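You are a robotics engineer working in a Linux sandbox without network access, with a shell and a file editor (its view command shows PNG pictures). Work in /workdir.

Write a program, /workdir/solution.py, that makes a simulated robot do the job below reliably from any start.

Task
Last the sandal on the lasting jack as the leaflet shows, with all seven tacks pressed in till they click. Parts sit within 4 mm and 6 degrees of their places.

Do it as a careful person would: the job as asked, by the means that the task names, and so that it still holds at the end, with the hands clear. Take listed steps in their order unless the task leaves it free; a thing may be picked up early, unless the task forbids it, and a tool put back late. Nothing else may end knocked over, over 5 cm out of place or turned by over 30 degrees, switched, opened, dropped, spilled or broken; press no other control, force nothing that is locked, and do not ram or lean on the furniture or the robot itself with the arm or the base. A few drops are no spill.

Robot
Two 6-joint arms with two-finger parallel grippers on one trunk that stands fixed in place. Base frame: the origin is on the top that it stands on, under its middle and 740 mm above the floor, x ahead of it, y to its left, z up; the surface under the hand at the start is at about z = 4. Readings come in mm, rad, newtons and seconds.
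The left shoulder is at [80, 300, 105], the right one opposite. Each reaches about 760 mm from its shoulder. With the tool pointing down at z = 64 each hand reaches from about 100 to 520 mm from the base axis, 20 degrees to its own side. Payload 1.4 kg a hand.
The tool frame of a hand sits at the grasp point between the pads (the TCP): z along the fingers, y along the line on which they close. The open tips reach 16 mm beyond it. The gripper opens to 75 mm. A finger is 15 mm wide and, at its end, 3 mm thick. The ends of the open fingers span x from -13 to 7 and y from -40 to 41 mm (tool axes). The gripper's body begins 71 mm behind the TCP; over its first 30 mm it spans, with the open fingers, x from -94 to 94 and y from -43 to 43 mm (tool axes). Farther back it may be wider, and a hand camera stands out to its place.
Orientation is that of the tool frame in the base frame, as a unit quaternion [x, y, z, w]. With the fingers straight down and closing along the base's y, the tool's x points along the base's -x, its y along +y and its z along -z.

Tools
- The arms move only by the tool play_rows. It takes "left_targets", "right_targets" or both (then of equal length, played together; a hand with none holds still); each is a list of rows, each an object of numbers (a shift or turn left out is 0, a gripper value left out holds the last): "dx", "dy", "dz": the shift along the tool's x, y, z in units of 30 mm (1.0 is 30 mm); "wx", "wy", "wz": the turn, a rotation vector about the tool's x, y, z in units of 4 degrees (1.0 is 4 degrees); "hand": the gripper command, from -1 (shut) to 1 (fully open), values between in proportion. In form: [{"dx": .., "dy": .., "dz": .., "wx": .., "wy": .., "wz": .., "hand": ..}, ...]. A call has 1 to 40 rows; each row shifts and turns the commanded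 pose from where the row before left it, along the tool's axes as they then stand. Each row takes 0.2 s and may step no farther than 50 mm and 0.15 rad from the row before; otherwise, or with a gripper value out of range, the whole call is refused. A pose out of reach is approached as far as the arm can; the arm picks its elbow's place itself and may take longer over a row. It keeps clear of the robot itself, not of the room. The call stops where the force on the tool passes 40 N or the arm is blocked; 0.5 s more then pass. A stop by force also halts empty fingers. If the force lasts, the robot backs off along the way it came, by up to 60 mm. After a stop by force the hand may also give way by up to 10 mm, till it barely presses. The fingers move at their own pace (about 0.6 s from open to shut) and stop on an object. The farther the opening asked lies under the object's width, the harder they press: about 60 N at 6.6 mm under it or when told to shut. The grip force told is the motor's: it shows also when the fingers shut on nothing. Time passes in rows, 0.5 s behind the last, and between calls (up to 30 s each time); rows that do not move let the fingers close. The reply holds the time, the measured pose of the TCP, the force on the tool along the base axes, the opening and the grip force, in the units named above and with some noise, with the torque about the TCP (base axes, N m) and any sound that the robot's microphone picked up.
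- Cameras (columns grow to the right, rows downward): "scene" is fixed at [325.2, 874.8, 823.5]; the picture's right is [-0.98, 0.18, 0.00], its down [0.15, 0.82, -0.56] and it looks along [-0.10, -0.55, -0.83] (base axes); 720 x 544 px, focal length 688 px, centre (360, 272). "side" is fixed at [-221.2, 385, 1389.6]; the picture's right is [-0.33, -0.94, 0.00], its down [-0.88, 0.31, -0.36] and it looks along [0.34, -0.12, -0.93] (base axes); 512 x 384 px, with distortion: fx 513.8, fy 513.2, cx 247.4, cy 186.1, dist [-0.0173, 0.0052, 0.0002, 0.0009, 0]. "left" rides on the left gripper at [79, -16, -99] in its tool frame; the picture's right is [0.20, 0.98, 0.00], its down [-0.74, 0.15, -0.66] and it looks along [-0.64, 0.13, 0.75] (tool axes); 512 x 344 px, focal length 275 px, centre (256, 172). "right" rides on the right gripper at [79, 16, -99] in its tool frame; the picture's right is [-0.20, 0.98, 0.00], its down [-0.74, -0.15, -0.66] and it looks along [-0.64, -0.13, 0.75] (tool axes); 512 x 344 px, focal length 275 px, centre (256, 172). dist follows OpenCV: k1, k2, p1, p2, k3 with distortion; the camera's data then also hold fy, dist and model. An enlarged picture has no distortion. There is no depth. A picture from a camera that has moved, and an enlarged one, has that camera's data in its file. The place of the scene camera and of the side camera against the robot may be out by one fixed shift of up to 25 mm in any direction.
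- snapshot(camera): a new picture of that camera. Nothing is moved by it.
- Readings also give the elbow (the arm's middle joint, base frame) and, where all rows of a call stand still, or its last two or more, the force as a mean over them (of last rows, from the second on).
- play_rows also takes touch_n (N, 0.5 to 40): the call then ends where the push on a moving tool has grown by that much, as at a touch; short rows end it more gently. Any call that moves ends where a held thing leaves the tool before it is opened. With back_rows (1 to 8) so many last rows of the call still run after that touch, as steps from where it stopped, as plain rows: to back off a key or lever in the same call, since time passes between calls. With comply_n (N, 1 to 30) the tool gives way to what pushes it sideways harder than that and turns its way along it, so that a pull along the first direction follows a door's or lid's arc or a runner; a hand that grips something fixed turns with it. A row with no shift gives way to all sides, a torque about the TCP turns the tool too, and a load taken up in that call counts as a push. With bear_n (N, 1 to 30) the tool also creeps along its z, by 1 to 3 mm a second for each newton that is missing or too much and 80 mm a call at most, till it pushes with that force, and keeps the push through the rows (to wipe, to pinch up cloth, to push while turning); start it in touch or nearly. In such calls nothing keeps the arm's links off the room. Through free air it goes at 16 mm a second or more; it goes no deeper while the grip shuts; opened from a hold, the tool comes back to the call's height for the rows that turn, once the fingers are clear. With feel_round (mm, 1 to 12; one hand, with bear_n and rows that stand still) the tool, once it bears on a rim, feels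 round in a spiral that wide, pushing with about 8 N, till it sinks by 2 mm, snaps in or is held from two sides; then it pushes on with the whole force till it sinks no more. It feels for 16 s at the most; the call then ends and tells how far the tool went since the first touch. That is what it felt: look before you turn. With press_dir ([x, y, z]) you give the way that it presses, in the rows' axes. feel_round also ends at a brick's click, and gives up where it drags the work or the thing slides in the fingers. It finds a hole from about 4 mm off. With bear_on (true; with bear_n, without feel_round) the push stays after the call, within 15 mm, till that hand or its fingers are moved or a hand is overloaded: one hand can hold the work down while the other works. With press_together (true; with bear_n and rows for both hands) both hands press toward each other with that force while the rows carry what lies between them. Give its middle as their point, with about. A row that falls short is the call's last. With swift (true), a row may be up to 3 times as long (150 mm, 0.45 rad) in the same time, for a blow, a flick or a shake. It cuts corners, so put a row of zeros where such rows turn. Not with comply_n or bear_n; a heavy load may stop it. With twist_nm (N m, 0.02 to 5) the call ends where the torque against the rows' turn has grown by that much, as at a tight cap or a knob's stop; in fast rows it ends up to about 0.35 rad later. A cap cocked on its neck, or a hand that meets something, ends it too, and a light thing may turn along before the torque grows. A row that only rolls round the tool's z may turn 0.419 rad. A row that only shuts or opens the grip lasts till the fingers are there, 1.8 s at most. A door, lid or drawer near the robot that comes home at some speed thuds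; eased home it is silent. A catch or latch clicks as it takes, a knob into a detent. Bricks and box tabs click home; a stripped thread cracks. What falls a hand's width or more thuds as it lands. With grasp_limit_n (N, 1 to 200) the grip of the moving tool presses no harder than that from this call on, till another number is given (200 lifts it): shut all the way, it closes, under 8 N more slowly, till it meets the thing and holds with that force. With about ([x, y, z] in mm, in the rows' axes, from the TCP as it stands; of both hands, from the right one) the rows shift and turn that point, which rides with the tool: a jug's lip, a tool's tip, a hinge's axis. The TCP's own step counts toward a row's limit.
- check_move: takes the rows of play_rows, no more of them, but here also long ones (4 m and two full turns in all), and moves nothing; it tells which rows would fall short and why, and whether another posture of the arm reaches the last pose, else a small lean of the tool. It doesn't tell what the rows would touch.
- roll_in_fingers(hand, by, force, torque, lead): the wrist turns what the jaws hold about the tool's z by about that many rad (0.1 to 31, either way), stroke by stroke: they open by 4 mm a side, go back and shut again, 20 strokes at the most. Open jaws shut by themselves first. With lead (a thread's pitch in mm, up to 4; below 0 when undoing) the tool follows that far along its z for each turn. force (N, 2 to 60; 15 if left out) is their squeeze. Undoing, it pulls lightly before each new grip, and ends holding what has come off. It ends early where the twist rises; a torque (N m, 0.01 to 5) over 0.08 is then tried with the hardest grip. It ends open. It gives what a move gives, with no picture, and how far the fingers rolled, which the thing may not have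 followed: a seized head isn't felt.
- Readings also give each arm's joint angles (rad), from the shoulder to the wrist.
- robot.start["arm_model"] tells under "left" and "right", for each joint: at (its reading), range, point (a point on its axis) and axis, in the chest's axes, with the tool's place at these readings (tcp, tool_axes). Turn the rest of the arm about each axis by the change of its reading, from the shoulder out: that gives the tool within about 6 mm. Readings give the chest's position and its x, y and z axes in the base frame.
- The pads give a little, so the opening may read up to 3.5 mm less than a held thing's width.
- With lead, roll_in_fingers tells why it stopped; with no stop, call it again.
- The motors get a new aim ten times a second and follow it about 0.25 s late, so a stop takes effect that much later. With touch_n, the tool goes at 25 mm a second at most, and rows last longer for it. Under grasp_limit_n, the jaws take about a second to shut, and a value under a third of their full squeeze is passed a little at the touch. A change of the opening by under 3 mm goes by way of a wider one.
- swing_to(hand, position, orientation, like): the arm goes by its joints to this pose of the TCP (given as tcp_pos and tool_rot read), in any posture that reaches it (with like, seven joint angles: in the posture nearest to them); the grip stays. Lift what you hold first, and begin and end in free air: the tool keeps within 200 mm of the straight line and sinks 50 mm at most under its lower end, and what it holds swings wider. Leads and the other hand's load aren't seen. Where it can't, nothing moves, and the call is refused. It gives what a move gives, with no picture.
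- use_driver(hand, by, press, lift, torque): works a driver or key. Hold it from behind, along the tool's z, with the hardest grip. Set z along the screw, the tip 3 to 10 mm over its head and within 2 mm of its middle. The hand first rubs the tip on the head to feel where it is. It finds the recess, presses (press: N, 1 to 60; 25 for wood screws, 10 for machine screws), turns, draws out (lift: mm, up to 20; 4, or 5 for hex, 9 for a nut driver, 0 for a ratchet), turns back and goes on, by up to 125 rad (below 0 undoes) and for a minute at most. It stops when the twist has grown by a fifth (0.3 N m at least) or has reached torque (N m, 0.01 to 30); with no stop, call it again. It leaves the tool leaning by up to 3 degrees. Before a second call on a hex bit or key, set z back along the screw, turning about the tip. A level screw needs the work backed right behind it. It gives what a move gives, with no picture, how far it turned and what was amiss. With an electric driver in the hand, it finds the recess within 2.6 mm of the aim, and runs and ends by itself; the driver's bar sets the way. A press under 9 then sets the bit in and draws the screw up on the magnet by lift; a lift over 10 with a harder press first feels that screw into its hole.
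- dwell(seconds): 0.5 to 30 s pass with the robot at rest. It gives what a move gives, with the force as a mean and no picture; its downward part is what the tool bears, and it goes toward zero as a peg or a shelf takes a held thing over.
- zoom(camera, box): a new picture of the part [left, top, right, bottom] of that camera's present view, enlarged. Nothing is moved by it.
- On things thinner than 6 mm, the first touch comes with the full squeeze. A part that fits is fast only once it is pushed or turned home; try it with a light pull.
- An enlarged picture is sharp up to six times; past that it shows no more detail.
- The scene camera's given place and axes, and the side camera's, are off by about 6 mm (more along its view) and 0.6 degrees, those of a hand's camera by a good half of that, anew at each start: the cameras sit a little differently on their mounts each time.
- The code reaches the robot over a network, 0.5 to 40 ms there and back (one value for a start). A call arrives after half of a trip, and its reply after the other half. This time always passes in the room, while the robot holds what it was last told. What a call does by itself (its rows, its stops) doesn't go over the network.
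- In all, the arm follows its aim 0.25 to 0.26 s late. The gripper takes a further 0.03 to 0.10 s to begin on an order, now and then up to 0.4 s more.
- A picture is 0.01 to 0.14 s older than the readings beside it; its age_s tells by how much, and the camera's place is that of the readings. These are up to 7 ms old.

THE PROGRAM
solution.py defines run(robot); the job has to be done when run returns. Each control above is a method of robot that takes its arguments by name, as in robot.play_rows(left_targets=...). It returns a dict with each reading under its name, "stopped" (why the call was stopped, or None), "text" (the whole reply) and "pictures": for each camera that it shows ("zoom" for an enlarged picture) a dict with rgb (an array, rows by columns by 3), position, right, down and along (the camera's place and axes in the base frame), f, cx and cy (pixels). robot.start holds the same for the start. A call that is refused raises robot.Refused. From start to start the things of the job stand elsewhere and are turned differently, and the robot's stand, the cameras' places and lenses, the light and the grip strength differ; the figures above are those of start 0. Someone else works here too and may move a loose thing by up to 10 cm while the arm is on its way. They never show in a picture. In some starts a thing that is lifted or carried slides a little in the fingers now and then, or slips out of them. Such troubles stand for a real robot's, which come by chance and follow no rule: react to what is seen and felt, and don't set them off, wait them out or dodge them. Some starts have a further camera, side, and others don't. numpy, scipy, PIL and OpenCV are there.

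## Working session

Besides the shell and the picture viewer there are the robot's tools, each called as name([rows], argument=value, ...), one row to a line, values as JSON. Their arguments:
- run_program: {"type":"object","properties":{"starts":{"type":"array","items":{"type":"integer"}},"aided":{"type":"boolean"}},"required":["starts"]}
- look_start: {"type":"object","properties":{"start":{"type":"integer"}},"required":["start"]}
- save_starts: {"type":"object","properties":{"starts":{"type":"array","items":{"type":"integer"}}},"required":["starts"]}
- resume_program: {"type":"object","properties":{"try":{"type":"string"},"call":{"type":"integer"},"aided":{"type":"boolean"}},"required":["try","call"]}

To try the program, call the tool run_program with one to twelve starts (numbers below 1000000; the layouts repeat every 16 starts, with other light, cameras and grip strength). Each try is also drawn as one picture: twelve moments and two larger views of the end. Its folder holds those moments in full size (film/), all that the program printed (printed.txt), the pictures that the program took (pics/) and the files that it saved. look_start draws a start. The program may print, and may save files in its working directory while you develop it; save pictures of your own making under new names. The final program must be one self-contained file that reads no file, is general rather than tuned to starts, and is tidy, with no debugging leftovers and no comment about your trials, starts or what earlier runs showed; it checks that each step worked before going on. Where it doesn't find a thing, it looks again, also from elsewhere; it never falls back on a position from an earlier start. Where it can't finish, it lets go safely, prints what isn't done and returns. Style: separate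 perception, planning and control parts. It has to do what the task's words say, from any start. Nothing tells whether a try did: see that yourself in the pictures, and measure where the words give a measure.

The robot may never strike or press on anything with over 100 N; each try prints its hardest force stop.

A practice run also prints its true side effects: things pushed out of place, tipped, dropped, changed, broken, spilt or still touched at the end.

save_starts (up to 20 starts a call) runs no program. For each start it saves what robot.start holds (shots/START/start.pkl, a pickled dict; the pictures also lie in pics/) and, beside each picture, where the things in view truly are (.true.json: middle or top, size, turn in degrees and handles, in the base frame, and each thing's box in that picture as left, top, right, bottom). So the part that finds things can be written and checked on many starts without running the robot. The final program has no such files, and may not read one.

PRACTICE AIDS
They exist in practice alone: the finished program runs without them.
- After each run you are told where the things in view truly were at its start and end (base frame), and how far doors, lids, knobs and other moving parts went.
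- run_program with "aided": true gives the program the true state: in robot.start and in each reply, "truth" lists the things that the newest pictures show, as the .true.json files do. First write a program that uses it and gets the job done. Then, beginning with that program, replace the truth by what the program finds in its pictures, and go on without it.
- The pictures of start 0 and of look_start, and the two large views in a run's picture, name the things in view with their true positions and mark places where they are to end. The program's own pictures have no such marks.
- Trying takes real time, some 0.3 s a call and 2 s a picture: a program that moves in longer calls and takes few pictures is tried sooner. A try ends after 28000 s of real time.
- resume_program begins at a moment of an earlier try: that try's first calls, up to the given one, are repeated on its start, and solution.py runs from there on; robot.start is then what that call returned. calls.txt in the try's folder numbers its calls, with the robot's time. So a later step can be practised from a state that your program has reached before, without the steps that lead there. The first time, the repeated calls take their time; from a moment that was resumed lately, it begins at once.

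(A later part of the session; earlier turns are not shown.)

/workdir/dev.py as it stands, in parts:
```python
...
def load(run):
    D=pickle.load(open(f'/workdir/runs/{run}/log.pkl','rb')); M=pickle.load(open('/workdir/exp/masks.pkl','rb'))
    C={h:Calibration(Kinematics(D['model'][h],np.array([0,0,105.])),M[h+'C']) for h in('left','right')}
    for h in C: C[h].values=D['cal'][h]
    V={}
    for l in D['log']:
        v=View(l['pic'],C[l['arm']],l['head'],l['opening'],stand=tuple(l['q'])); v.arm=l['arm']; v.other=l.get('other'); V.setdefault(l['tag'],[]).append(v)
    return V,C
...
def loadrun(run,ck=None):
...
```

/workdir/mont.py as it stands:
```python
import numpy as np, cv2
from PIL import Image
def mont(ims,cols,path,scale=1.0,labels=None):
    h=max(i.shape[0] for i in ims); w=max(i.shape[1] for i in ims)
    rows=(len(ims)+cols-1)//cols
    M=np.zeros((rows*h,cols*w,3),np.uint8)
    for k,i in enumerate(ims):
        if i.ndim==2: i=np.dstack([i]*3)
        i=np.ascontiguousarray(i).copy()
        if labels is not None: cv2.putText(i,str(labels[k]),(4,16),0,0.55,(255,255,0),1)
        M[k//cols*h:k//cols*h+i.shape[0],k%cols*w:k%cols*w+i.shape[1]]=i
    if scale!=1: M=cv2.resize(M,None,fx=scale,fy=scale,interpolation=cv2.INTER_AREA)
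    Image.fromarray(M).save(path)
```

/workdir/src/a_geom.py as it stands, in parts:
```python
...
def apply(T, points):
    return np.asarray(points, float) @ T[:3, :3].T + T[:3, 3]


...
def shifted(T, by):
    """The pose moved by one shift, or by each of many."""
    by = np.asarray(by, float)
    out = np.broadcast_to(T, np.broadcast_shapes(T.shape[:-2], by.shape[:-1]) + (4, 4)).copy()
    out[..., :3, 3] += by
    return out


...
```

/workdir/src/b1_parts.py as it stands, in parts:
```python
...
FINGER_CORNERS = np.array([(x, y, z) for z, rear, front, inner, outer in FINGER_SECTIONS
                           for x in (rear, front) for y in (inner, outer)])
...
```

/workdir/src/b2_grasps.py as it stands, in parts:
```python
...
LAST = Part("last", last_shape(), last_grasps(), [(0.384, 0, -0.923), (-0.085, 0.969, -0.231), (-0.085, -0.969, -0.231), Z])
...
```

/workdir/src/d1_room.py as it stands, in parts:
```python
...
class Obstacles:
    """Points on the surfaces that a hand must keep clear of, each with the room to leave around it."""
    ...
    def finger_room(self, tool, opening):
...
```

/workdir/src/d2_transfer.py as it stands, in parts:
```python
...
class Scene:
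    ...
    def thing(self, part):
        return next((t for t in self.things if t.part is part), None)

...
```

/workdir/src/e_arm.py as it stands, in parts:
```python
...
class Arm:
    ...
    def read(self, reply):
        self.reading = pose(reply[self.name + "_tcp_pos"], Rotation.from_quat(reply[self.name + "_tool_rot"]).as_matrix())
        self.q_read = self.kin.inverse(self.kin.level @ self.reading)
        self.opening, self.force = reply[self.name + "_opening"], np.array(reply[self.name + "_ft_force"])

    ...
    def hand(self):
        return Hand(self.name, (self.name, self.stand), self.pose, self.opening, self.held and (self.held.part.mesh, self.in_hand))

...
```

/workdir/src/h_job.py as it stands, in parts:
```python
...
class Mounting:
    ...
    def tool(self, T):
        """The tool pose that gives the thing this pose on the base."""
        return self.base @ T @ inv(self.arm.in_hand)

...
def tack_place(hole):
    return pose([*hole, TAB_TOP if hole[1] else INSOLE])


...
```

run_program(starts=[2,4,6,11,14])

```text
start 2: the program ran to its end; ended at 635 s after 418 calls; force stops 0; side effects: none; picture: runs/043_start2/film.png
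truly, at the start (base frame, mm): flat-soled last middle [423.0, 127.0, 56.0], turned -90.0 degrees; punched insole middle [413.0, -143.0, 15.0], turned -90.0 degrees; short shank middle [499.0, -163.0, 1.0], turned -156.0 degrees; pink vamp strap middle [367.0, 88.0, 17.0], turned 22.0 degrees; glitter toe band middle [125.0, -108.0, 16.0], turned 66.0 degrees; gold heel piece middle [145.0, 32.0, 14.0], turned -105.0 degrees; lasting tack middle [346.0, -87.0, 6.0], turned 18.0 degrees; lasting tack middle [210.0, -99.0, 6.0], turned 26.0 degrees; lasting tack middle [181.0, 302.0, 6.0], turned -167.0 degrees; lasting tack middle [510.0, 169.0, 6.0], turned -107.0 degrees; lasting tack middle [518.0, -29.0, 6.0], turned 117.0 degrees; lasting tack middle [189.0, 106.0, 6.0], turned 90.0 degrees; lasting tack middle [332.0, 315.0, 6.0], turned -172.0 degrees; jewel stud middle [438.0, -394.0, 22.0], turned 0.0 degrees; bent shank middle [258.0, -372.0, 35.0], turned 0.0 degrees; tall silver strap middle [470.0, -462.0, 34.0], turned 0.0 degrees
truly, at the end (base frame, mm): flat-soled last middle [278.0, -28.0, 103.0], turned -90.0 degrees; punched insole middle [279.0, -27.0, 137.0], turned -90.0 degrees; short shank middle [279.0, 0.0, 140.0], turned -90.0 degrees; pink vamp strap middle [279.0, -55.0, 114.0], turned -90.0 degrees; glitter toe band middle [279.0, -100.0, 122.0], turned -90.0 degrees; gold heel piece middle [145.0, 32.0, 14.0], turned -105.0 degrees; lasting tack middle [305.0, -55.0, 139.0], turned 176.0 degrees; lasting tack middle [210.0, -99.0, 6.0], turned 26.0 degrees; lasting tack middle [98.0, 298.0, 6.0], turned 178.0 degrees; lasting tack middle [510.0, 169.0, 6.0], turned -107.0 degrees; lasting tack middle [518.0, -29.0, 6.0], turned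 117.0 degrees; lasting tack middle [255.0, -100.0, 142.0], turned -170.0 degrees; lasting tack middle [251.0, -55.0, 139.0], turned 15.0 degrees; bent shank middle [258.0, -372.0, 35.0], turned 0.0 degrees; jewel stud middle [438.0, -394.0, 22.0], turned 0.0 degrees; left footbed middle [311.0, -454.0, 33.0], turned 0.0 degrees
self.ways[k], rough[k])
  File "solution.py", line 1743, in along
    tools = shifted(way @ grasp.pose, -2.5 * grasp.touching * way[:, :3, :3] @ grasp.approach)
                                                              ~~~^^^^^^^^^^^
TypeError: list indices must be integers or slices, not tuple

start 4: the program ran to its end; ended at 654 s after 512 calls; force stops 0; side effects: none; picture: runs/043_start4/film.png
truly, at the start (base frame, mm): flat-soled last middle [423.0, 227.0, 56.0], turned -90.0 degrees; punched insole middle [413.0, -43.0, 15.0], turned -90.0 degrees; short shank middle [477.0, -169.0, 1.0], turned 68.0 degrees; pink vamp strap middle [376.0, 207.0, 12.0], turned 168.0 degrees; glitter toe band middle [171.0, -52.0, 16.0], turned 126.0 degrees; gold heel piece middle [146.0, 153.0, 14.0], turned -95.0 degrees; lasting tack middle [247.0, 16.0, 6.0], turned 0.0 degrees; lasting tack middle [236.0, 89.0, 16.0], turned 97.0 degrees; lasting tack middle [330.0, 82.0, 6.0], turned 168.0 degrees; lasting tack middle [213.0, 412.0, 6.0], turned -24.0 degrees; lasting tack middle [344.0, 11.0, 6.0], turned -160.0 degrees; lasting tack middle [282.0, -8.0, 6.0], turned -23.0 degrees; lasting tack middle [180.0, 54.0, 6.0], turned 60.0 degrees; jewel stud middle [438.0, -294.0, 22.0], turned 0.0 degrees; tall silver strap middle [470.0, -362.0, 34.0], turned 0.0 degrees; left footbed middle [311.0, -354.0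, 33.0], turned 0.0 degrees
truly, at the end (base frame, mm): flat-soled last middle [279.0, 72.0, 103.0], turned -89.0 degrees; punched insole middle [279.0, 73.0, 137.0], turned -89.0 degrees; short shank middle [278.0, 100.0, 140.0], turned 91.0 degrees; pink vamp strap middle [279.0, 45.0, 114.0], turned -89.0 degrees; glitter toe band middle [171.0, -52.0, 16.0], turned 126.0 degrees; gold heel piece middle [146.0, 153.0, 14.0], turned -95.0 degrees; lasting tack middle [179.0, -139.0, 6.0], turned -70.0 degrees; lasting tack middle [236.0, 89.0, 16.0], turned 97.0 degrees; lasting tack middle [306.0, 45.0, 142.0], turned -37.0 degrees; lasting tack middle [213.0, 412.0, 6.0], turned -24.0 degrees; lasting tack middle [344.0, 11.0, 6.0], turned -160.0 degrees; lasting tack middle [353.0, -82.0, 6.0], turned 132.0 degrees; lasting tack middle [252.0, 45.0, 139.0], turned 148.0 degrees; bent shank middle [258.0, -272.0, 35.0], turned 0.0 degrees; lasting leaflet middle [641.0, 82.0, 133.0], turned -87.0 degrees; jewel stud middle [438.0, -294.0, 22.0], turned 0.0 degrees
self.ways[k], rough[k])
  File "solution.py", line 1743, in along
    tools = shifted(way @ grasp.pose, -2.5 * grasp.touching * way[:, :3, :3] @ grasp.approach)
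                                                              ~~~^^^^^^^^^^^
TypeError: list indices must be integers or slices, not tuple

start 6: the program ran to its end; ended at 401 s after 221 calls; force stops 0; side effects: none; picture: runs/043_start6/film.png
truly, at the start (base frame, mm): flat-soled last middle [423.0, 127.0, 56.0], turned -90.0 degrees; punched insole middle [413.0, -143.0, 15.0], turned -90.0 degrees; short shank middle [333.0, -18.0, 1.0], turned -94.0 degrees; pink vamp strap middle [292.0, -116.0, 14.0], turned 157.0 degrees; glitter toe band middle [247.0, -94.0, 16.0], turned -119.0 degrees; gold heel piece middle [126.0, 201.0, 14.0], turned -40.0 degrees; lasting tack middle [491.0, 29.0, 6.0], turned -154.0 degrees; lasting tack middle [175.0, 60.0, 6.0], turned -174.0 degrees; lasting tack middle [86.0, -80.0, 6.0], turned -27.0 degrees; lasting tack middle [348.0, 113.0, 6.0], turned 103.0 degrees; lasting tack middle [265.0, 315.0, 6.0], turned 150.0 degrees; lasting tack middle [464.0, 275.0, 6.0], turned 139.0 degrees; lasting tack middle [117.0, 114.0, 6.0], turned -50.0 degrees; jewel stud middle [438.0, -394.0, 22.0], turned 0.0 degrees; bent shank middle [258.0, -372.0, 35.0], turned 0.0 degrees; tall silver strap middle [470.0, -462.0, 34.0], turned 0.0 degrees
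truly, at the end (base frame, mm): flat-soled last middle [278.0, -28.0, 103.0], turned -90.0 degrees; punched insole middle [359.0, -18.0, 10.0], turned -82.0 degrees; short shank middle [427.0, 64.0, 1.0], turned -105.0 degrees; pink vamp strap middle [298.0, -86.0, 12.0], turned -166.0 degrees; glitter toe band middle [166.0, -157.0, 16.0], turned 18.0 degrees; gold heel piece middle [126.0, 201.0, 14.0], turned -40.0 degrees; lasting tack middle [491.0, 29.0, 6.0], turned -154.0 degrees; lasting tack middle [175.0, 60.0, 6.0], turned -174.0 degrees; lasting tack middle [86.0, -80.0, 6.0], turned -27.0 degrees; lasting tack middle [348.0, 113.0, 6.0], turned 103.0 degrees; lasting tack middle [265.0, 315.0, 6.0], turned 150.0 degrees; lasting tack middle [464.0, 275.0, 6.0], turned 139.0 degrees; lasting tack middle [117.0, 114.0, 6.0], turned -50.0 degrees; tall silver strap middle [470.0, -462.0, 34.0], turned 0.0 degrees; padded heel pin middle [498.0, -546.0, 33.0], turned 0.0 degrees; left footbed middle [311.0, -454.0, 33.0], turned 0.0 degrees
GAVE UP no hand can get at the vamp strap

start 11: the program ran to its end; ended at 717 s after 524 calls; force stops 0; side effects: none; picture: runs/043_start11/film.png
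truly, at the start (base frame, mm): flat-soled last middle [372.0, 384.0, 27.0], turned 74.0 degrees; punched insole middle [415.0, -154.0, 15.0], turned -85.0 degrees; short shank middle [388.0, 162.0, 14.0], turned -33.0 degrees; pink vamp strap middle [361.0, -77.0, 18.0], turned -2.0 degrees; glitter toe band middle [123.0, -21.0, 16.0], turned -52.0 degrees; gold heel piece middle [159.0, 226.0, 14.0], turned -6.0 degrees; lasting tack middle [235.0, -77.0, 6.0], turned 22.0 degrees; lasting tack middle [311.0, -175.0, 6.0], turned -68.0 degrees; lasting tack middle [392.0, 4.0, 6.0], turned 23.0 degrees; lasting tack middle [445.0, 51.0, 6.0], turned -151.0 degrees; lasting tack middle [523.0, -10.0, 6.0], turned 175.0 degrees; lasting tack middle [511.0, 145.0, 6.0], turned -13.0 degrees; lasting tack middle [181.0, -110.0, 6.0], turned -142.0 degrees; jewel stud middle [438.0, -394.0, 22.0], turned 0.0 degrees; bent shank middle [258.0, -372.0, 35.0], turned 0.0 degrees; tall silver strap middle [470.0, -462.0, 34.0], turned 0.0 degrees
truly, at the end (base frame, mm): flat-soled last middle [279.0, -28.0, 103.0], turned -90.0 degrees; punched insole middle [279.0, -28.0, 137.0], turned -90.0 degrees; short shank middle [278.0, -1.0, 140.0], turned -90.0 degrees; pink vamp strap middle [280.0, -56.0, 114.0], turned -90.0 degrees; glitter toe band middle [279.0, -101.0, 122.0], turned -93.0 degrees; gold heel piece middle [159.0, 226.0, 14.0], turned -6.0 degrees; lasting tack middle [255.0, -100.0, 143.0], turned 100.0 degrees; lasting tack middle [311.0, -175.0, 6.0], turned -68.0 degrees; lasting tack middle [306.0, -55.0, 139.0], turned 179.0 degrees; lasting tack middle [445.0, 51.0, 6.0], turned -151.0 degrees; lasting tack middle [523.0, -10.0, 6.0], turned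 175.0 degrees; lasting tack middle [511.0, 145.0, 6.0], turned -13.0 degrees; lasting tack middle [252.0, -55.0, 139.0], turned -171.0 degrees; bent shank middle [258.0, -372.0, 35.0], turned 0.0 degrees; lasting leaflet middle [642.0, -30.0, 133.0], turned -90.0 degrees; left footbed middle [311.0, -454.0, 33.0], turned 0.0 degrees
self.ways[k], rough[k])
  File "solution.py", line 1743, in along
    tools = shifted(way @ grasp.pose, -2.5 * grasp.touching * way[:, :3, :3] @ grasp.approach)
                                                              ~~~^^^^^^^^^^^
TypeError: list indices must be integers or slices, not tuple

start 14: the program ran to its end; ended at 523 s after 336 calls; force stops 0; side effects: none; picture: runs/043_start14/film.png
truly, at the start (base frame, mm): flat-soled last middle [485.0, 58.0, 27.0], turned -85.0 degrees; punched insole middle [413.0, -143.0, 15.0], turned -90.0 degrees; short shank middle [436.0, -221.0, 18.0], turned 112.0 degrees; pink vamp strap middle [81.0, -166.0, 12.0], turned 94.0 degrees; glitter toe band middle [322.0, -133.0, 16.0], turned -51.0 degrees; gold heel piece middle [132.0, 68.0, 14.0], turned -3.0 degrees; lasting tack middle [328.0, 258.0, 6.0], turned 78.0 degrees; lasting tack middle [89.0, -48.0, 6.0], turned -45.0 degrees; lasting tack middle [137.0, 229.0, 6.0], turned 16.0 degrees; lasting tack middle [188.0, 66.0, 6.0], turned 1.0 degrees; lasting tack middle [372.0, 23.0, 6.0], turned 176.0 degrees; lasting tack middle [344.0, -60.0, 6.0], turned 146.0 degrees; lasting tack middle [149.0, -16.0, 6.0], turned -112.0 degrees; jewel stud middle [438.0, -394.0, 22.0], turned 0.0 degrees; bent shank middle [258.0, -372.0, 35.0], turned 0.0 degrees; left footbed middle [311.0, -454.0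, 33.0], turned 0.0 degrees
truly, at the end (base frame, mm): flat-soled last middle [278.0, -28.0, 103.0], turned -89.0 degrees; punched insole middle [279.0, -28.0, 137.0], turned -89.0 degrees; short shank middle [278.0, -1.0, 140.0], turned 91.0 degrees; pink vamp strap middle [278.0, -56.0, 114.0], turned -89.0 degrees; glitter toe band middle [322.0, -133.0, 16.0], turned -51.0 degrees; gold heel piece middle [132.0, 68.0, 14.0], turned -3.0 degrees; lasting tack middle [328.0, 258.0, 6.0], turned 78.0 degrees; lasting tack middle [89.0, -48.0, 6.0], turned -45.0 degrees; lasting tack middle [137.0, 229.0, 6.0], turned 16.0 degrees; lasting tack middle [188.0, 66.0, 6.0], turned 1.0 degrees; lasting tack middle [306.0, -54.0, 143.0], turned -19.0 degrees; lasting tack middle [252.0, -55.0, 139.0], turned 16.0 degrees; lasting tack middle [149.0, -16.0, 6.0], turned -112.0 degrees; bent shank middle [258.0, -372.0, 35.0], turned 0.0 degrees; lasting leaflet middle [642.0, -30.0, 133.0], turned -90.0 degrees; jewel stud middle [438.0, -394.0, 22.0], turned 0.0 degrees
self.ways[k], rough[k])
  File "solution.py", line 1743, in along
    tools = shifted(way @ grasp.pose, -2.5 * grasp.touching * way[:, :3, :3] @ grasp.approach)
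                                                              ~~~^^^^^^^^^^^
TypeError: list indices must be integers or slices, not tuple
```

```bash
cd /workdir; for s in 2 4 11 14; do grep -h "STEP\|TROUBLE\|pressed\|TEXT\|LAY\|ASIDE\|HAND\|real" runs/043_start$s/log.txt | sed 's/ cpu *[0-9]*|/|/; s/  */ /g; s/\[ /[/g; s/ \]/]/g' | cut -c1-110 | grep -v "^ *[0-9]* [0-9]*s| STEP \(last\|insole\|shank\) None 1"; echo; done
```

```text
 63 151s| STEP last None 2
 150 266s| STEP vamp strap None 1
 160 286s| LAY vamp strap [469.09 15.48 44.]
 192 332s| STEP vamp strap None 2
 229 372s| STEP vamp strap (140, -27) 1
 257 415s| pressed 4 [[-0.2 -0.1 6.1]] [0. -0.7 4.9] False
 258 417s| pressed 6.5 [[-0.7 0.1 4.1]] [-0.2 -0.2 7.5] False
 259 418s| TEXT ['heard: snap']
 259 418s| pressed 9.5 [[-1.4 -0.5 -2.4]] [-1.7 4.2 9.4] True
 264 422s| STEP vamp strap (140, 27) 1
 275 440s| TROUBLE the tack is not where it was
 275 440s| STEP vamp strap (140, 27) 2
 299 476s| pressed 4 [[0.7 -0.4 7.3]] [0. 0.8 2.9] False
 300 477s| pressed 6.5 [[0.6 -0.4 3.1]] [0. 0.3 7.9] False
 301 478s| TEXT ['heard: snap']
 301 478s| pressed 9.5 [[0.8 0.2 -2.9]] [0.4 -0.5 11.3] True
 304 482s| STEP toe band None 1
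 332 519s| STEP toe band None 2
 369 557s| STEP toe band (185, -24) 1
 378 575s| LAY tack [399.31 15.16 5.93]
 409 626s| pressed 4 [[0.4 -0.4 5.9]] [0.6 -1.3 4.8] False
 410 627s| pressed 6.5 [[0.4 -0.9 1.]] [-1.8 -1.9 7.7] False
 411 629s| pressed 9.5 [[0.5 -1.3 0.]] [-0.6 -1.5 12.3] False
 412 630s| pressed 13 [[1.3 -0.9 -2.3]] [-1.2 -5.4 18.2] False
 413 631s| pressed 17 [[1.5 -1.9 -3.8]] [-1.9 -7.1 22.2] False
 418 635s| STEP toe band (185, -24) 2
 418 635s| real 960.8733105659485

 43 96s| STEP last None 2
 43 96s| SET ASIDE tack
 49 116s| TROUBLE the tack is not where it was
 49 116s| STEP last None 3
 49 116s| SET ASIDE tack
 58 131s| LAY tack [165.1 -137.59 5.93]
 72 143s| SET ASIDE tack
 81 156s| LAY tack [503.69 364.97 5.93]
 195 288s| STEP vamp strap None 1
 214 317s| TROUBLE the vamp strap is not held as it should be
 214 317s| STEP vamp strap None 2
 224 338s| HAND OVER vamp strap [344.8 -17.6 241.88]
 255 383s| STEP vamp strap None 3
 288 420s| STEP vamp strap (140, -27) 1
 297 440s| LAY tack [346.27 -127.19 5.93]
 329 488s| pressed 4 [[-0.5 -2.2 7.3]] [0.7 2. 3.8] False
 330 490s| pressed 6.5 [[-0.6 -2.5 1.6]] [-0.4 2. 6.9] False
 331 491s| TEXT ['heard: snap']
 331 491s| pressed 9.5 [[-0.6 -3. -6.7]] [-1.3 1.7 8.8] True
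 336 495s| STEP vamp strap (140, 27) 1
 380 543s| pressed 4 [[-0.9 -0.9 11.6]] [-0.2 1.1 6.3] False
 381 545s| pressed 6.5 [[-1.5 -1. 10.7]] [-2.7 1.5 7.3] False
 398 556s| pressed 4 [[-0.1 0.7 11.5]] [1.6 0. 6.1] False
 399 557s| pressed 6.5 [[-0.4 0.5 10.2]] [-0.8 3.3 10.2] False
 420 573s| pressed 4 [[0.3 0.5 10.1]] [-0.8 -1.6 5.9] False
 421 574s| pressed 6.5 [[-0.5 1.9 9.3]] [2.1 -0.3 11.5] False
 438 588s| pressed 4 [[-0.3 1.9 11.4]] [-0.2 1. 4.2] False
 439 589s| pressed 6.5 [[-0.7 1.8 10.6]] [-1.2 1.9 9.4] False
 460 603s| TROUBLE the left arm cannot reach that far
 462 607s| STEP vamp strap (140, 27) 2
 479 625s| pressed 4 [[-0.1 0.1 12.6]] [-2. -0.3 4.8] False
 480 627s| pressed 6.5 [[-0.5 0.8 11.5]] [0.9 -0.3 9.5] False
 488 633s| pressed 4 [[-0.1 0.7 12.2]] [0.5 0.2 5.2] False
 489 634s| pressed 6.5 [[-0. 0.8 11.3]] [0.8 1.3 9.9] False
 503 645s| pressed 4 [[0.5 1.3 8.8]] [-2.2 0.6 3.2] False
 504 646s| pressed 6.5 [[0.7 1.3 7.2]] [-0.5 -1.3 7.2] False
 505 647s| pressed 9.5 [[0.7 1.7 6.]] [0.2 -0.9 12.4] False
 506 649s| pressed 13 [[2.2 0.2 -0.7]] [-1.2 -0.8 12.4] False
 507 650s| pressed 17 [[2.3 0.4 -2.2]] [1. -1.9 18.3] False
 512 654s| STEP vamp strap (140, 27) 3
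 512 654s| real 1094.488140821457

 54 135s| STEP last None 2
 54 135s| SET ASIDE vamp strap
 62 151s| LAY vamp strap [125.52 83.77 12.]
 69 162s| SET ASIDE tack
 78 183s| LAY tack [163.43 -195.46 5.93]
 159 299s| LAY shank [524.6 250.65 1.55]
 229 357s| STEP vamp strap None 1
 239 378s| LAY vamp strap [127.32 -129.33 44.]
 280 430s| STEP vamp strap None 2
 312 464s| STEP vamp strap (140, -27) 1
 350 508s| pressed 4 [[-0.1 -0.6 6.3]] [0.9 2.7 3.6] False
 351 509s| pressed 6.5 [[0.1 -1. 3.5]] [0.2 1.6 7.] False
 352 510s| TEXT ['heard: snap']
 352 510s| pressed 9.5 [[0.8 -1.5 -3.]] [-0.4 -0.4 10.8] True
 357 515s| STEP vamp strap (140, 27) 1
 381 553s| pressed 4 [[0. 0.9 6.7]] [0.9 0.8 3.7] False
 382 554s| pressed 6.5 [[-0.2 0.4 3.7]] [2.8 0.8 6.5] False
 383 556s| TEXT ['heard: snap']
 383 556s| pressed 9.5 [[0.4 0.3 -3.]] [1.7 0.9 9.7] True
 386 559s| STEP toe band None 1
 415 594s| STEP toe band None 2
 438 623s| STEP toe band (185, -24) 1
 470 667s| pressed 4 [[-1. -0.8 10.7]] [-0.6 -1.7 6.2] False
 471 669s| pressed 6.5 [[-1.4 -1.1 9.8]] [-0.9 0.3 8.9] False
 496 687s| pressed 4 [[-0.6 -0.8 10.9]] [-2.6 -0.9 5.9] False
 497 689s| pressed 6.5 [[-0.5 -0.6 8.3]] [-2. -1.6 9.1] False
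 498 690s| pressed 9.5 [[-0.7 -0.7 7.5]] [-2.4 -0.9 11.5] False
 515 708s| pressed 4 [[-0.8 -1.2 5.8]] [1.8 1.8 3.4] False
 516 709s| pressed 6.5 [[-0.7 -0.6 2.4]] [-1.7 0.5 9.3] False
 517 710s| pressed 9.5 [[-0.7 -0.2 0.9]] [-4.6 0.2 13.5] False
 518 712s| pressed 13 [[-1.3 -1. -0.4]] [-2.2 -0.5 16.4] False
 519 713s| pressed 17 [[-0.7 -1.4 -3.]] [-3. 1.4 20.7] False
 524 717s| STEP toe band (185, -24) 2
 524 717s| real 1210.1598329544067

 61 163s| STEP last None 2
 93 208s| SET ASIDE shank
 106 236s| LAY shank [471.98 42.96 1.55]
 192 334s| STEP vamp strap None 1
 214 363s| HAND OVER vamp strap [320.59 40.41 301.66]
 246 404s| STEP vamp strap None 2
 274 438s| STEP vamp strap (140, -27) 1
 294 470s| pressed 4 [[-1.8 -1.4 6.1]] [0.2 -0.7 4.5] False
 295 471s| pressed 6.5 [[-1.7 -3. 2.2]] [-2.1 2.8 7.5] False
 296 473s| TEXT ['heard: snap']
 296 473s| pressed 9.5 [[-3.4 -1.6 -3.2]] [-0.3 1.4 11.6] True
 301 477s| STEP vamp strap (140, 27) 1
 327 514s| pressed 4 [[-0.4 0.9 6.1]] [0.8 -1.6 2.8] False
 328 515s| pressed 6.5 [[-0.8 0.9 3.2]] [2. -0.3 7.5] False
 329 516s| pressed 9.5 [[-0.9 1.1 0.1]] [0.6 0.6 11.2] False
 330 518s| pressed 13 [[-0.9 0.9 -0.7]] [2.5 0.4 14.9] False
 331 519s| pressed 17 [[-1.4 0.7 -2.3]] [1.3 1.5 19.2] False
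 336 523s| STEP vamp strap (140, 27) 2
 336 523s| real 731.3787076473236
```

```bash
cd /workdir; X="settle\|found \|blind\|touch \|CHECK\|watch\|refit\|File\|^ *[a-z]" W=190 ./lg 043_start2 200 | grep -a "^ *\(39[5-9]\|4[01][0-9]\) "; X="settle\|found \|blind\|touch \|CHECK\|watch\|refit" W=190 ./lg 043_start14 200 | grep -a "^ *\(3[0-3][0-9]\) "; ls runs/043_start2/o | tail -8; ./ov 043_start2 '040*' '041*'
```

```text
 396 604s| shut tack 10.5 56.1 for 11.9 [-0.8 0.5 0.8] [-0.2 -0.2 -0.5]
 398 606s| in hand tack 0.94 0.5 [0.8 -0.7 -0.7] [1.4 -1.3 -0.1]
 402 620s| measured 2 0.77 0.43 | 0.94 1.35 base [-0.8 -0.9 -0.1] [0.3 -1.1 0.1] held [1.6 -0.1 -0.1] [-0 2.8 0.7] [-1.1, 2.7, -1.9]
 407 623s| measured 4 0.74 0.82 | 0.92 2.69 base [0 -0.2 -0.2] [-0 -0.1 0] held [-0 0.1 -0.3] [0.3 -0.4 -0.5] [-1.4, 2.7, -2.2]
 407 623s| lined up [[0.3, 0.1, 0.2]]
 408 625s| short [[0.1, 0.2, 0.7]] [-0.1 -0 0.1] [0.4 -0.2 1.8]
 409 626s| pressed 4 [[0.4 -0.4 5.9]] [0.6 -1.3 4.8] False
 410 627s| pressed 6.5 [[0.4 -0.9 1]] [-1.8 -1.9 7.7] False
 411 629s| pressed 9.5 [[0.5 -1.3 0]] [-0.6 -1.5 12.3] False
 412 630s| pressed 13 [[1.3 -0.9 -2.3]] [-1.2 -5.4 18.2] False
 413 631s| pressed 17 [[1.5 -1.9 -3.8]] [-1.9 -7.1 22.2] False
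 418 635s| inspected 0.71 0.67 | 0.87 1.62 [185.6 -24.1 6.8] [-0.4 0.8 3.2]
 418 635s| inspected 0.71 0.68 | 0.51 1.58 [185.1 -24.2 4.5] [0.4 -2.1 0.5]
 418 635s| inspected 0.71 0.68 | 0.90 1.64 [185.7 -24.1 6.8] [-0.2 0.7 9.9]
 418 635s| inspected 0.71 0.67 | 0.89 1.64 [185.7 -24.1 6.8] [-0.4 1.2 8.4]
 418 635s| STEP toe band (185, -24) 2
 418 635s| Traceback (most recent call last):
 418 635s| real 960.8733105659485
 301 477s| inspected 0.76 0.87 | 0.90 1.20 [141.1 1 4.5] [0.1 -0.9 -0.2]
 301 477s| STEP vamp strap (140, 27) 1
 301 477s| tack costs [3.2, 2.4, None, None, 4.8, 0.9]
 302 484s| PICK tack left width 11.9 open 35.9 cost 0.19+0.22 [-0.04 -0.67 -0.74]
 309 492s| shut tack 10.5 50.7 for 11.9 [-0.2 -0.5 0.8] [0.5 -0.3 0.1]
 311 494s| in hand tack 0.91 0.56 [1.1 0.6 0.6] [-1.7 -0.8 0.5]
 315 505s| measured 2 0.66 0.45 | 0.78 1.49 base [-1.4 2.1 0.8] [0.4 -0.7 0.8] held [2.5 0.5 -2] [-0.6 2 -1.9] [-0.8, 0.1, 0.5]
 320 508s| measured 4 0.57 0.83 | 0.76 2.94 base [-0.2 -0.5 0.1] [-0.2 0.1 0.1] held [-0.4 -0.2 0.1] [0.9 -0.5 -0.2] [-1.3, 0.8, 0.5]
 320 508s| measured 2 0.67 0.38 | 0.66 1.47 base [0.2 -0.5 -0.2] [-0.7 -0.1 0.4] held [1.3 -0 1.7] [-0.6 4.1 0.5] [-1.8, 0.2, 0.3]
 320 508s| lined up [[0.1, 1, 0.8]]
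 325 511s| measured 4 0.56 0.83 | 0.76 2.96 base [-0.1 0.2 0.2] [0.1 -0.1 0] held [0 0 -0.1] [1 -0.1 -1.2] [-1.2, 0.9, 0.7]
 325 511s| measured 2 0.66 0.38 | 0.70 1.49 base [0.3 0.3 0.1] [-0.4 -0.1 0.3] held [0.8 0.2 0.5] [-0.8 2.2 0] [-1.7, 0.2, 0.8]
 325 511s| lined up [[0.4, 0.1, 0]]
 326 512s| short [[-0.7, -0.1, 2.2]] [-0.1 -0.1 0.1] [-0.5 0.1 0.9]
 327 514s| pressed 4 [[-0.4 0.9 6.1]] [0.8 -1.6 2.8] False
 328 515s| pressed 6.5 [[-0.8 0.9 3.2]] [2 -0.3 7.5] False
 329 516s| pressed 9.5 [[-0.9 1.1 0.1]] [0.6 0.6 11.2] False
 330 518s| pressed 13 [[-0.9 0.9 -0.7]] [2.5 0.4 14.9] False
 331 519s| pressed 17 [[-1.4 0.7 -2.3]] [1.3 1.5 19.2] False
 336 523s| inspected 0.56 0.77 | 0.85 1.74 [139.9 26.5 8.7] [-0.5 -2.3 157.3]
 336 523s| inspected 0.57 0.76 | 0.76 1.53 [142.4 24.8 3.3] [2.3 -3.3 157.1]
 336 523s| inspected 0.56 0.77 | 0.84 1.73 [140 26.5 8.7] [-1.1 -1.9 156]
 336 523s| inspected 0.55 0.76 | 0.83 1.75 [139.9 26.5 8.7] [-1 -2.4 154.9]
 336 523s| STEP vamp strap (140, 27) 2
 336 523s| Traceback (most recent call last):
 336 523s| real 731.3787076473236
0390_refit.jpg
0398_inhand.jpg
0401_m.jpg
0402_m.jpg
0406_m.jpg
0407_m.jpg
0417_i.jpg
0418_i.jpg
['0401_m', '0402_m', '0406_m', '0407_m', '0417_i', '0418_i']
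```

View /tmp/a.png

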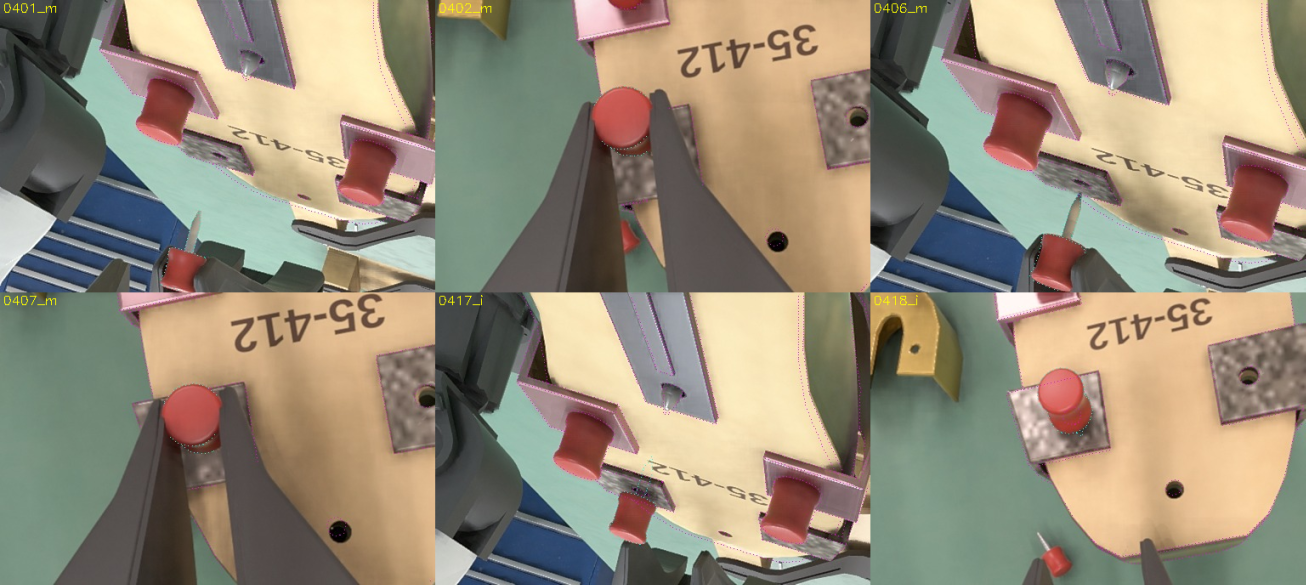

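```bash
cd /workdir; cat > t_press.py <<'E'
from dev import *
import re
def say(*a): pass
for run in sys.argv[1:]:
    L=open(f'/workdir/runs/{run}/log.txt').read().splitlines()
    cks=sorted(int(f[:4]) for f in os.listdir(f'/workdir/runs/{run}/ck'))
    V=None
    for i,l in enumerate(L):
        if 'pressed 4 ' in l:
            c=int(l.split()[0]); seq=[]
            for m in L[i:i+8]:
                if 'pressed' in m: seq.append(float(re.search(r'\[\[(.*?)\]\]',m).group(1).split()[-1]))
                elif 'TEXT' not in m: break
                if 'pressed' in m: lastl=m
            hole=eval(re.search(r'\(.*\)',[m for m in L[:i] if 'STEP' in m][-1]).group(0))
            job,V=loadrun(run,'%04d'%max(k for k in cks if k<c))
            arm=next(a for a in job.arms if a.held); v=[v for v in V if v.call<c and v.hand.name==arm.name][-1]
            H=v.hand.load[1]; tool=v.hand.tool; last=job.scene.thing(LAST).pose
            T=inv(last)@tool@H; T[:3,3]=tack_place(hole)[:3,3]; tool=last@T@inv(H)
            hard=Obstacles([(t.cloud,0) for t in job.scene.things if t.placed])
            rooms=[hard.finger_room(shifted(tool,z*Z),10.5) for z in (0,2,4)]
            print(run[4:],c,hole,arm.name[0],'toolz',tool[:3,2].round(2),'xz %.2f'%tool[2,0],'tack in tool',H[:3,3].round(1),'axis y %.2f'%H[1,2],'tip low %.1f'%apply(inv(H),FINGER_CORNERS[:8]*[1,0,1])[:,2].min(),'room',np.round(rooms,1),seq,lastl.split()[-1])
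E
python t_press.py 043_start2 043_start4 043_start11 043_start14
```

```text
start2 257 (140, -27) l toolz [ 0.  -0.8 -0.6] xz -0.80 tack in tool [ 4.9  0.1 17.1] axis y 0.01 tip low -0.2 room [-0.2  1.3  2.7] [6.1, 4.1, -2.4] True
start2 299 (140, 27) r toolz [ 0.02  0.94 -0.35] xz -0.94 tack in tool [ 7.2 -0.5 17.5] axis y -0.01 tip low 1.4 room [1.4 2.8 4.5] [7.3, 3.1, -2.9] True
start2 409 (185, -24) r toolz [-0.01  0.73 -0.69] xz 0.72 tack in tool [-2.9 -0.2 16.7] axis y -0.02 tip low -2.4 room [-1.5 -0.3  1.5] [5.9, 1.0, 0.0, -2.3, -3.8] False
start4 329 (140, -27) r toolz [0.73 0.69 0.04] xz -1.00 tack in tool [ 9.2 -0.5 11.6] axis y -0.00 tip low 2.0 room [0.4 2.4 4.2] [7.3, 1.6, -6.7] True
start4 380 (140, 27) l toolz [-0.29 -0.62 -0.73] xz 0.68 tack in tool [-3.7 -0.  18.2] axis y 0.02 tip low -0.6 room [-0.5  0.9  2.1] [11.6, 10.7] False
start4 398 (140, 27) l toolz [-0.25 -0.57 -0.78] xz 0.62 tack in tool [-1.3 -0.8 16. ] axis y 0.06 tip low -3.4 room [-1.6 -1.2  0.2] [11.5, 10.2] False
start4 420 (140, 27) l toolz [-0.21 -0.68 -0.71] xz 0.71 tack in tool [-1.4 -0.7 14. ] axis y 0.03 tip low -5.3 room [-2.  -1.5 -1.3] [10.1, 9.3] False
start4 438 (140, 27) l toolz [-0.09 -0.63 -0.77] xz 0.63 tack in tool [-0.1 -0.6 13.7] axis y 0.00 tip low -6.1 room [-6.3 -3.5 -1.4] [11.4, 10.6] False
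start4 479 (140, 27) l toolz [-0.29 -0.6  -0.75] xz 0.66 tack in tool [-1.2 -0.5 15. ] axis y 0.02 tip low -4.4 room [-1.8 -1.4 -0.4] [12.6, 11.5] False
start4 488 (140, 27) l toolz [-0.31 -0.59 -0.75] xz 0.66 tack in tool [-1.6 -0.5 15.5] axis y 0.02 tip low -3.8 room [-1.6 -1.2  0.1] [12.2, 11.3] False
start4 503 (140, 27) l toolz [-0.29 -0.59 -0.76] xz 0.65 tack in tool [-2.  -0.5 15.7] axis y 0.03 tip low -3.5 room [-1.4 -1.2  0.4] [8.8, 7.2, 6.0, -0.7, -2.2] False
start11 350 (140, -27) r toolz [ 0.01  0.94 -0.35] xz -0.94 tack in tool [ 5.2 -0.7 17.4] axis y -0.03 tip low -0.6 room [-0.7  1.4  2.8] [6.3, 3.5, -3.0] True
start11 381 (140, 27) r toolz [ 0.06  0.93 -0.37] xz -0.93 tack in tool [ 8.7 -0.3 15.9] axis y -0.02 tip low 2.1 room [1.6 3.5 4.7] [6.7, 3.7, -3.0] True
start11 470 (185, -24) r toolz [ 0.77  0.08 -0.63] xz 0.76 tack in tool [-3.1  1.2 15.6] axis y -0.12 tip low -3.1 room [-1.5 -1.5  0. ] [10.7, 9.8] False
start11 496 (185, -24) r toolz [ 0.79  0.05 -0.62] xz 0.77 tack in tool [-3.2  1.4 15.3] axis y -0.14 tip low -3.2 room [-2.  -1.5 -0.2] [10.9, 8.3, 7.5] False
start11 515 (185, -24) r toolz [ 0.81 -0.04 -0.58] xz 0.81 tack in tool [-3.1  0.1 14.6] axis y -0.01 tip low -4.2 room [-2.1 -2.1 -0.3] [5.8, 2.4, 0.9, -0.4, -3.0] False
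start14 294 (140, -27) l toolz [ 0.08 -0.8  -0.59] xz -0.80 tack in tool [ 4.8  0.1 17.7] axis y 0.00 tip low 0.0 room [-0.1  1.4  2.9] [6.1, 2.2, -3.2] True
start14 327 (140, 27) l toolz [-0.28 -0.67 -0.69] xz 0.72 tack in tool [-2.5 -0.  15.4] axis y 0.01 tip low -3.7 room [-1.8 -1.1  0.2] [6.1, 3.2, 0.1, -0.7, -2.3] False
```

```bash
cd /workdir; X="settle\|found \|blind\|touch \|CHECK\|refit" W=150 ./lg 043_start4 300 | grep -a "^ *\(28[0-9]\|33[2-9]\|3[4-9][0-9]\|4[0-2][0-9]\) "; ls runs/043_start4/o | grep "^03[3-9]" | tr '\n' ' '; ./ov 043_start4 0335 0336 '037*' '039*' 
```

```text
 283 415s| measured 5 0.62 2.17 | 0.84 2.56 base [-0.2 0 -0.4] [0 0.1 0.1] held [0.1 -0 -0.1] [-0.1 -0.1 0.1] [0.2, 0.8, -0.8]
 283 415s| lined up [[0.4, -0.7, -0.4], [0.3, -0.7, 0.6]]
 288 420s| inspected 0.70 0.61 | 0.91 0.88 [139.7 -0.8 5] [1.8 -0.2 -0.6]
 288 420s| inspected 0.70 0.60 | 0.92 0.87 [139.8 -0.7 4.9] [1.8 -0.1 -0.5]
 288 420s| inspected 0.70 0.60 | 0.91 0.87 [139.8 -0.7 5] [1.7 -0.2 -0.5]
 288 420s| inspected 0.69 0.60 | 0.91 0.87 [139.8 -0.8 4.9] [1.8 -0.2 -0.6]
 288 420s| verdict [0.9 1.6]
 288 420s| STEP vamp strap (140, -27) 1
 288 420s| tack costs [None, None, None, None, None, None]
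 289 431s| PICK tack left width 11.9 open 35.9 cost 0.18+0.22 [0.57 -0.34 -0.75]
 336 495s| inspected 0.66 1.02 | 0.88 1.04 [139.9 0.5 4.6] [0.6 -1 -0.5]
 336 495s| inspected 0.67 1.03 | 0.88 1.04 [140 0.5 4.6] [0.6 -1 -0.5]
 336 495s| STEP vamp strap (140, 27) 1
 336 495s| tack costs [None, None, 0.7, None, 1.4]
 337 502s| PICK tack left width 11.9 open 35.9 cost 0.19+0.22 [0.68 0 -0.74]
 345 511s| shut tack 10.5 52.6 for 11.9 [-0.5 0.3 0.1] [0.2 -0.3 0.1]
 347 513s| in hand tack 0.82 0.5 [2.1 0.5 -4.4] [-0.3 8.8 0]
 348 518s| watch 18 0.56 [[1, -0.2, 0.2]] own 0.75
 351 522s| measured 2 0.63 0.76 | 0.74 1.39 base [1.5 -0.7 -1.5] [0.7 -0.3 -0.3] held [1.5 -1.2 0.8] [2.1 3.6 0.7] [-0.9, 0.1, -1.6]
 362 530s| measured 4 0.64 1.52 | 0.69 2.69 base [-0.7 0.1 -0.4] [-0.2 0 0] held [0.5 -0.3 0.3] [0.9 1.1 0.1] [-1.5, -1.5, -1.5]
 362 530s| lined up [[1.3, -0.3, -0.8]]
 367 532s| measured 4 0.61 1.53 | 0.75 2.77 base [0.2 0 -0.1] [0 -0.4 -0] held [-3.2 1 -2.5] [-1.2 -7.9 -1.4] [-1.4, -0.9, -2]
 367 532s| lined up [[-4.3, 0.8, 0.6]]
 373 536s| measured 4 0.61 1.51 | 0.79 2.67 base [-0 -0.5 -0.5] [-0.4 0.2 0] held [0.4 -0.4 1] [0.1 1.7 1.3] [-2.2, -2.3, -2.1]
 373 536s| lined up [[0.6, -0.1, 0.1]]
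 379 542s| short [[-0.6, -1.1, 2]] [0.1 -0.1 0.3] [0.4 0.2 2.6]
 380 543s| pressed 4 [[-0.9 -0.9 11.6]] [-0.2 1.1 6.3] False
 381 545s| pressed 6.5 [[-1.5 -1 10.7]] [-2.7 1.5 7.3] False
 385 548s| watch 18 0.48 [[1, -0.2, 0.1]] own 0.75
 387 548s| measured 2 0.66 0.75 | 0.72 1.41 base [0 1.5 3.5] [0.5 -0.1 0.7] held [2.6 -0.8 -2.3] [-0.3 1.8 1.2] [-1.1, -2.3, 1.1]
 387 548s| lined up [[1.2, -0.7, 0.4]]
 393 552s| measured 4 0.63 1.47 | 0.73 2.82 base [0.2 0.8 0.4] [0.1 -0.4 0] held [0.9 -0.3 0.2] [0.1 1.6 0.7] [-0.5, -3.6, 1.5]
 393 552s| lined up [[0.4, -0.5, -0.6]]
 396 553s| measured 4 0.63 1.47 | 0.72 2.85 base [-0.3 -0.2 0.1] [0.2 -0.1 0.1] held [0 -0.2 -0.2] [-0.3 -0.2 1] [-0.6, -3.3, 1.4]
 396 553s| lined up [[0.3, 0.4, -0.6]]
 397 555s| short [[0.5, 0.5, 2.1]] [-0.2 0.2 0.1] [2.2 0.9 2.3]
 398 556s| pressed 4 [[-0.1 0.7 11.5]] [1.6 0 6.1] False
 399 557s| pressed 6.5 [[-0.4 0.5 10.2]] [-0.8 3.3 10.2] False
 404 561s| watch 17 0.48 [[1, -0.2, 0.1]] own 0.73
 406 561s| measured 2 0.65 0.72 | 0.81 1.49 base [0.5 0.1 0.4] [0.2 0.1 -0.1] held [-2.7 1 -3.2] [-2.2 -8 -0.7] [-0.2, -1.6, 1.5]
 406 561s| lined up [[-4.5, 0.7, 0.8]]
 410 564s| measured 4 0.60 1.39 | 0.78 2.92 base [-0.1 0.1 0.3] [-0.5 -0.9 -0.1] held [0.9 -0.2 -0] [-1.6 1.4 2] [-0.5, -3.3, 1.9]
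 410 564s| lined up [[1, -0.3, -1]]
 418 570s| measured 4 0.61 1.40 | 0.76 3.01 base [0.4 -0.8 1.1] [-0.1 -0.7 0.1] held [0.6 0.1 -0.3] [-2.7 0.7 2.4] [-1.4, -3.2, 2.6]
 418 570s| lined up [[0.2, 0.4, -0.8]]
 419 571s| short [[0.3, -0.8, 1.3]] [0.2 -0.2 -0.2] [0.7 1.2 2]
 420 573s| pressed 4 [[0.3 0.5 10.1]] [-0.8 -1.6 5.9] False
 421 574s| pressed 6.5 [[-0.5 1.9 9.3]] [2.1 -0.3 11.5] False
 428 579s| watch 18 0.47 [[1, -0.2, 0.1]] own 0.72
0335_i.jpg 0336_i.jpg 0339_refit.jpg 0341_refit.jpg 0347_inhand.jpg 0350_m.jpg 0351_m.jpg 0361_m.jpg 0362_m.jpg 0366_m.jpg 0367_m.jpg 0372_m.jpg 0373_m.jpg 0386_m.jpg 0387_m.jpg 0392_m.jpg 0393_m.jpg 0395_m.jpg 0396_m.jpg ['0335_i', '0336_i', '0372_m', '0373_m', '0392_m', '0393_m', '0395_m', '0396_m']
```

View /tmp/a.png

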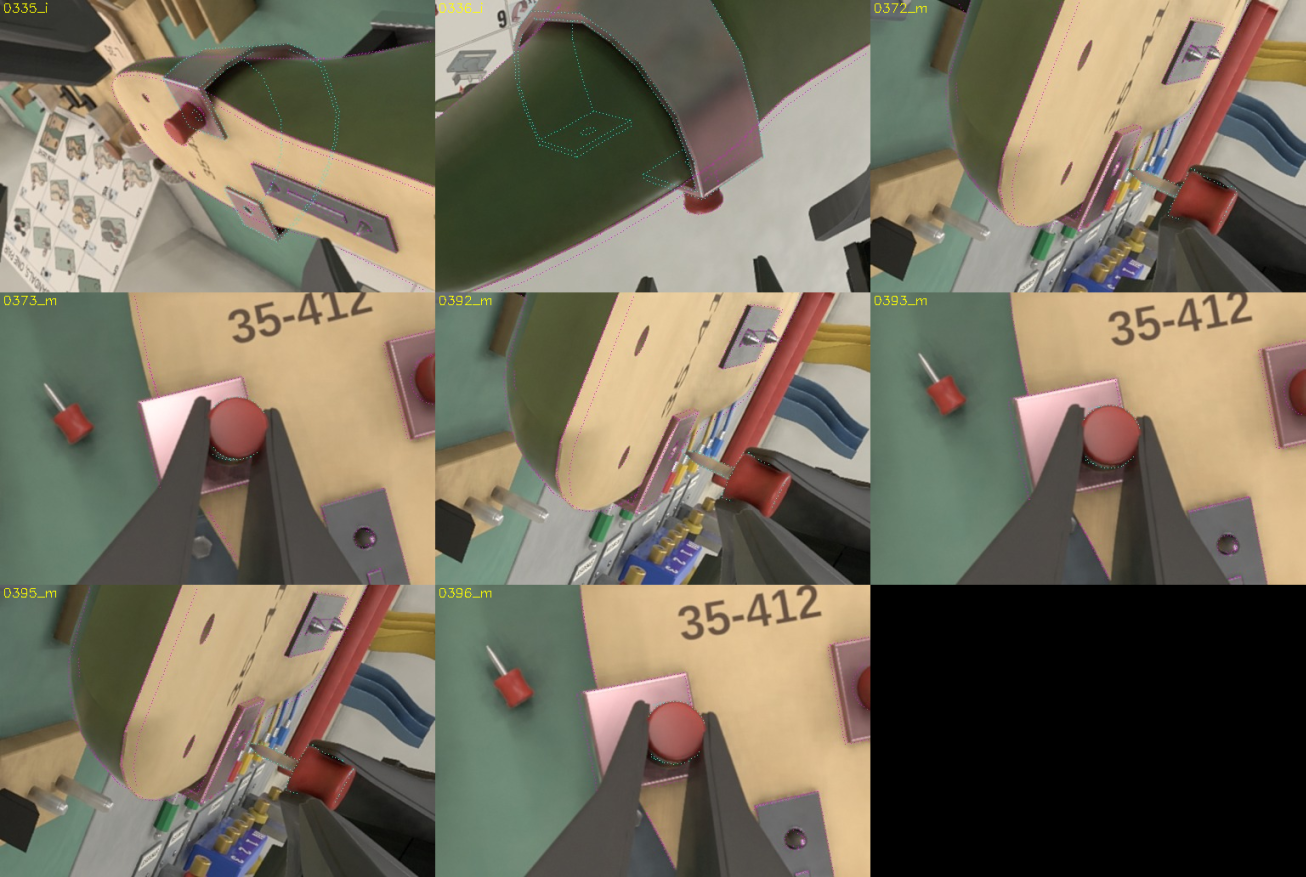

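```bash
cd /workdir; python - <<'E'
import cv2,numpy as np
ims=[]
for n,c in(('0350',None),('0361',None),('0366',None),('0372',None),('0392',None),('0395',None),('0347',0),('0373',0)):
    import glob
    im=cv2.imread(glob.glob(f'runs/043_start4/o/{n}*')[0])
    m=(im[...,0]>200)&(im[...,1]>200)&(im[...,2]<90) if n!='0347' else (im[...,0]>200)&(im[...,1]<90)&(im[...,2]>200)
    ys,xs=np.nonzero(m); x,y=int(np.median(xs))-(15 if c is None else 0),int(np.median(ys)); r=75 if c is None else (75 if n!='0347' else 170)
    crop=cv2.getRectSubPix(im,(2*r,2*r),(x,y)); ims.append(cv2.putText(cv2.resize(crop,(340,340),interpolation=cv2.INTER_CUBIC),n,(3,14),0,.5,(0,255,255)))
cv2.imwrite('/tmp/a.png',np.vstack([np.hstack(ims[:4]),np.hstack(ims[4:])]))
E
```

```text
numpy/_core/fromnumeric.py:3860: RuntimeWarning: Mean of empty slice.
  return _methods._mean(a, axis=axis, dtype=dtype,
numpy/_core/_methods.py:144: RuntimeWarning: invalid value encountered in scalar divide
  ret = ret.dtype.type(ret / rcount)
Traceback (most recent call last):
  File "<stdin>", line 7, in <module>
ValueError: cannot convert float NaN to integer
```

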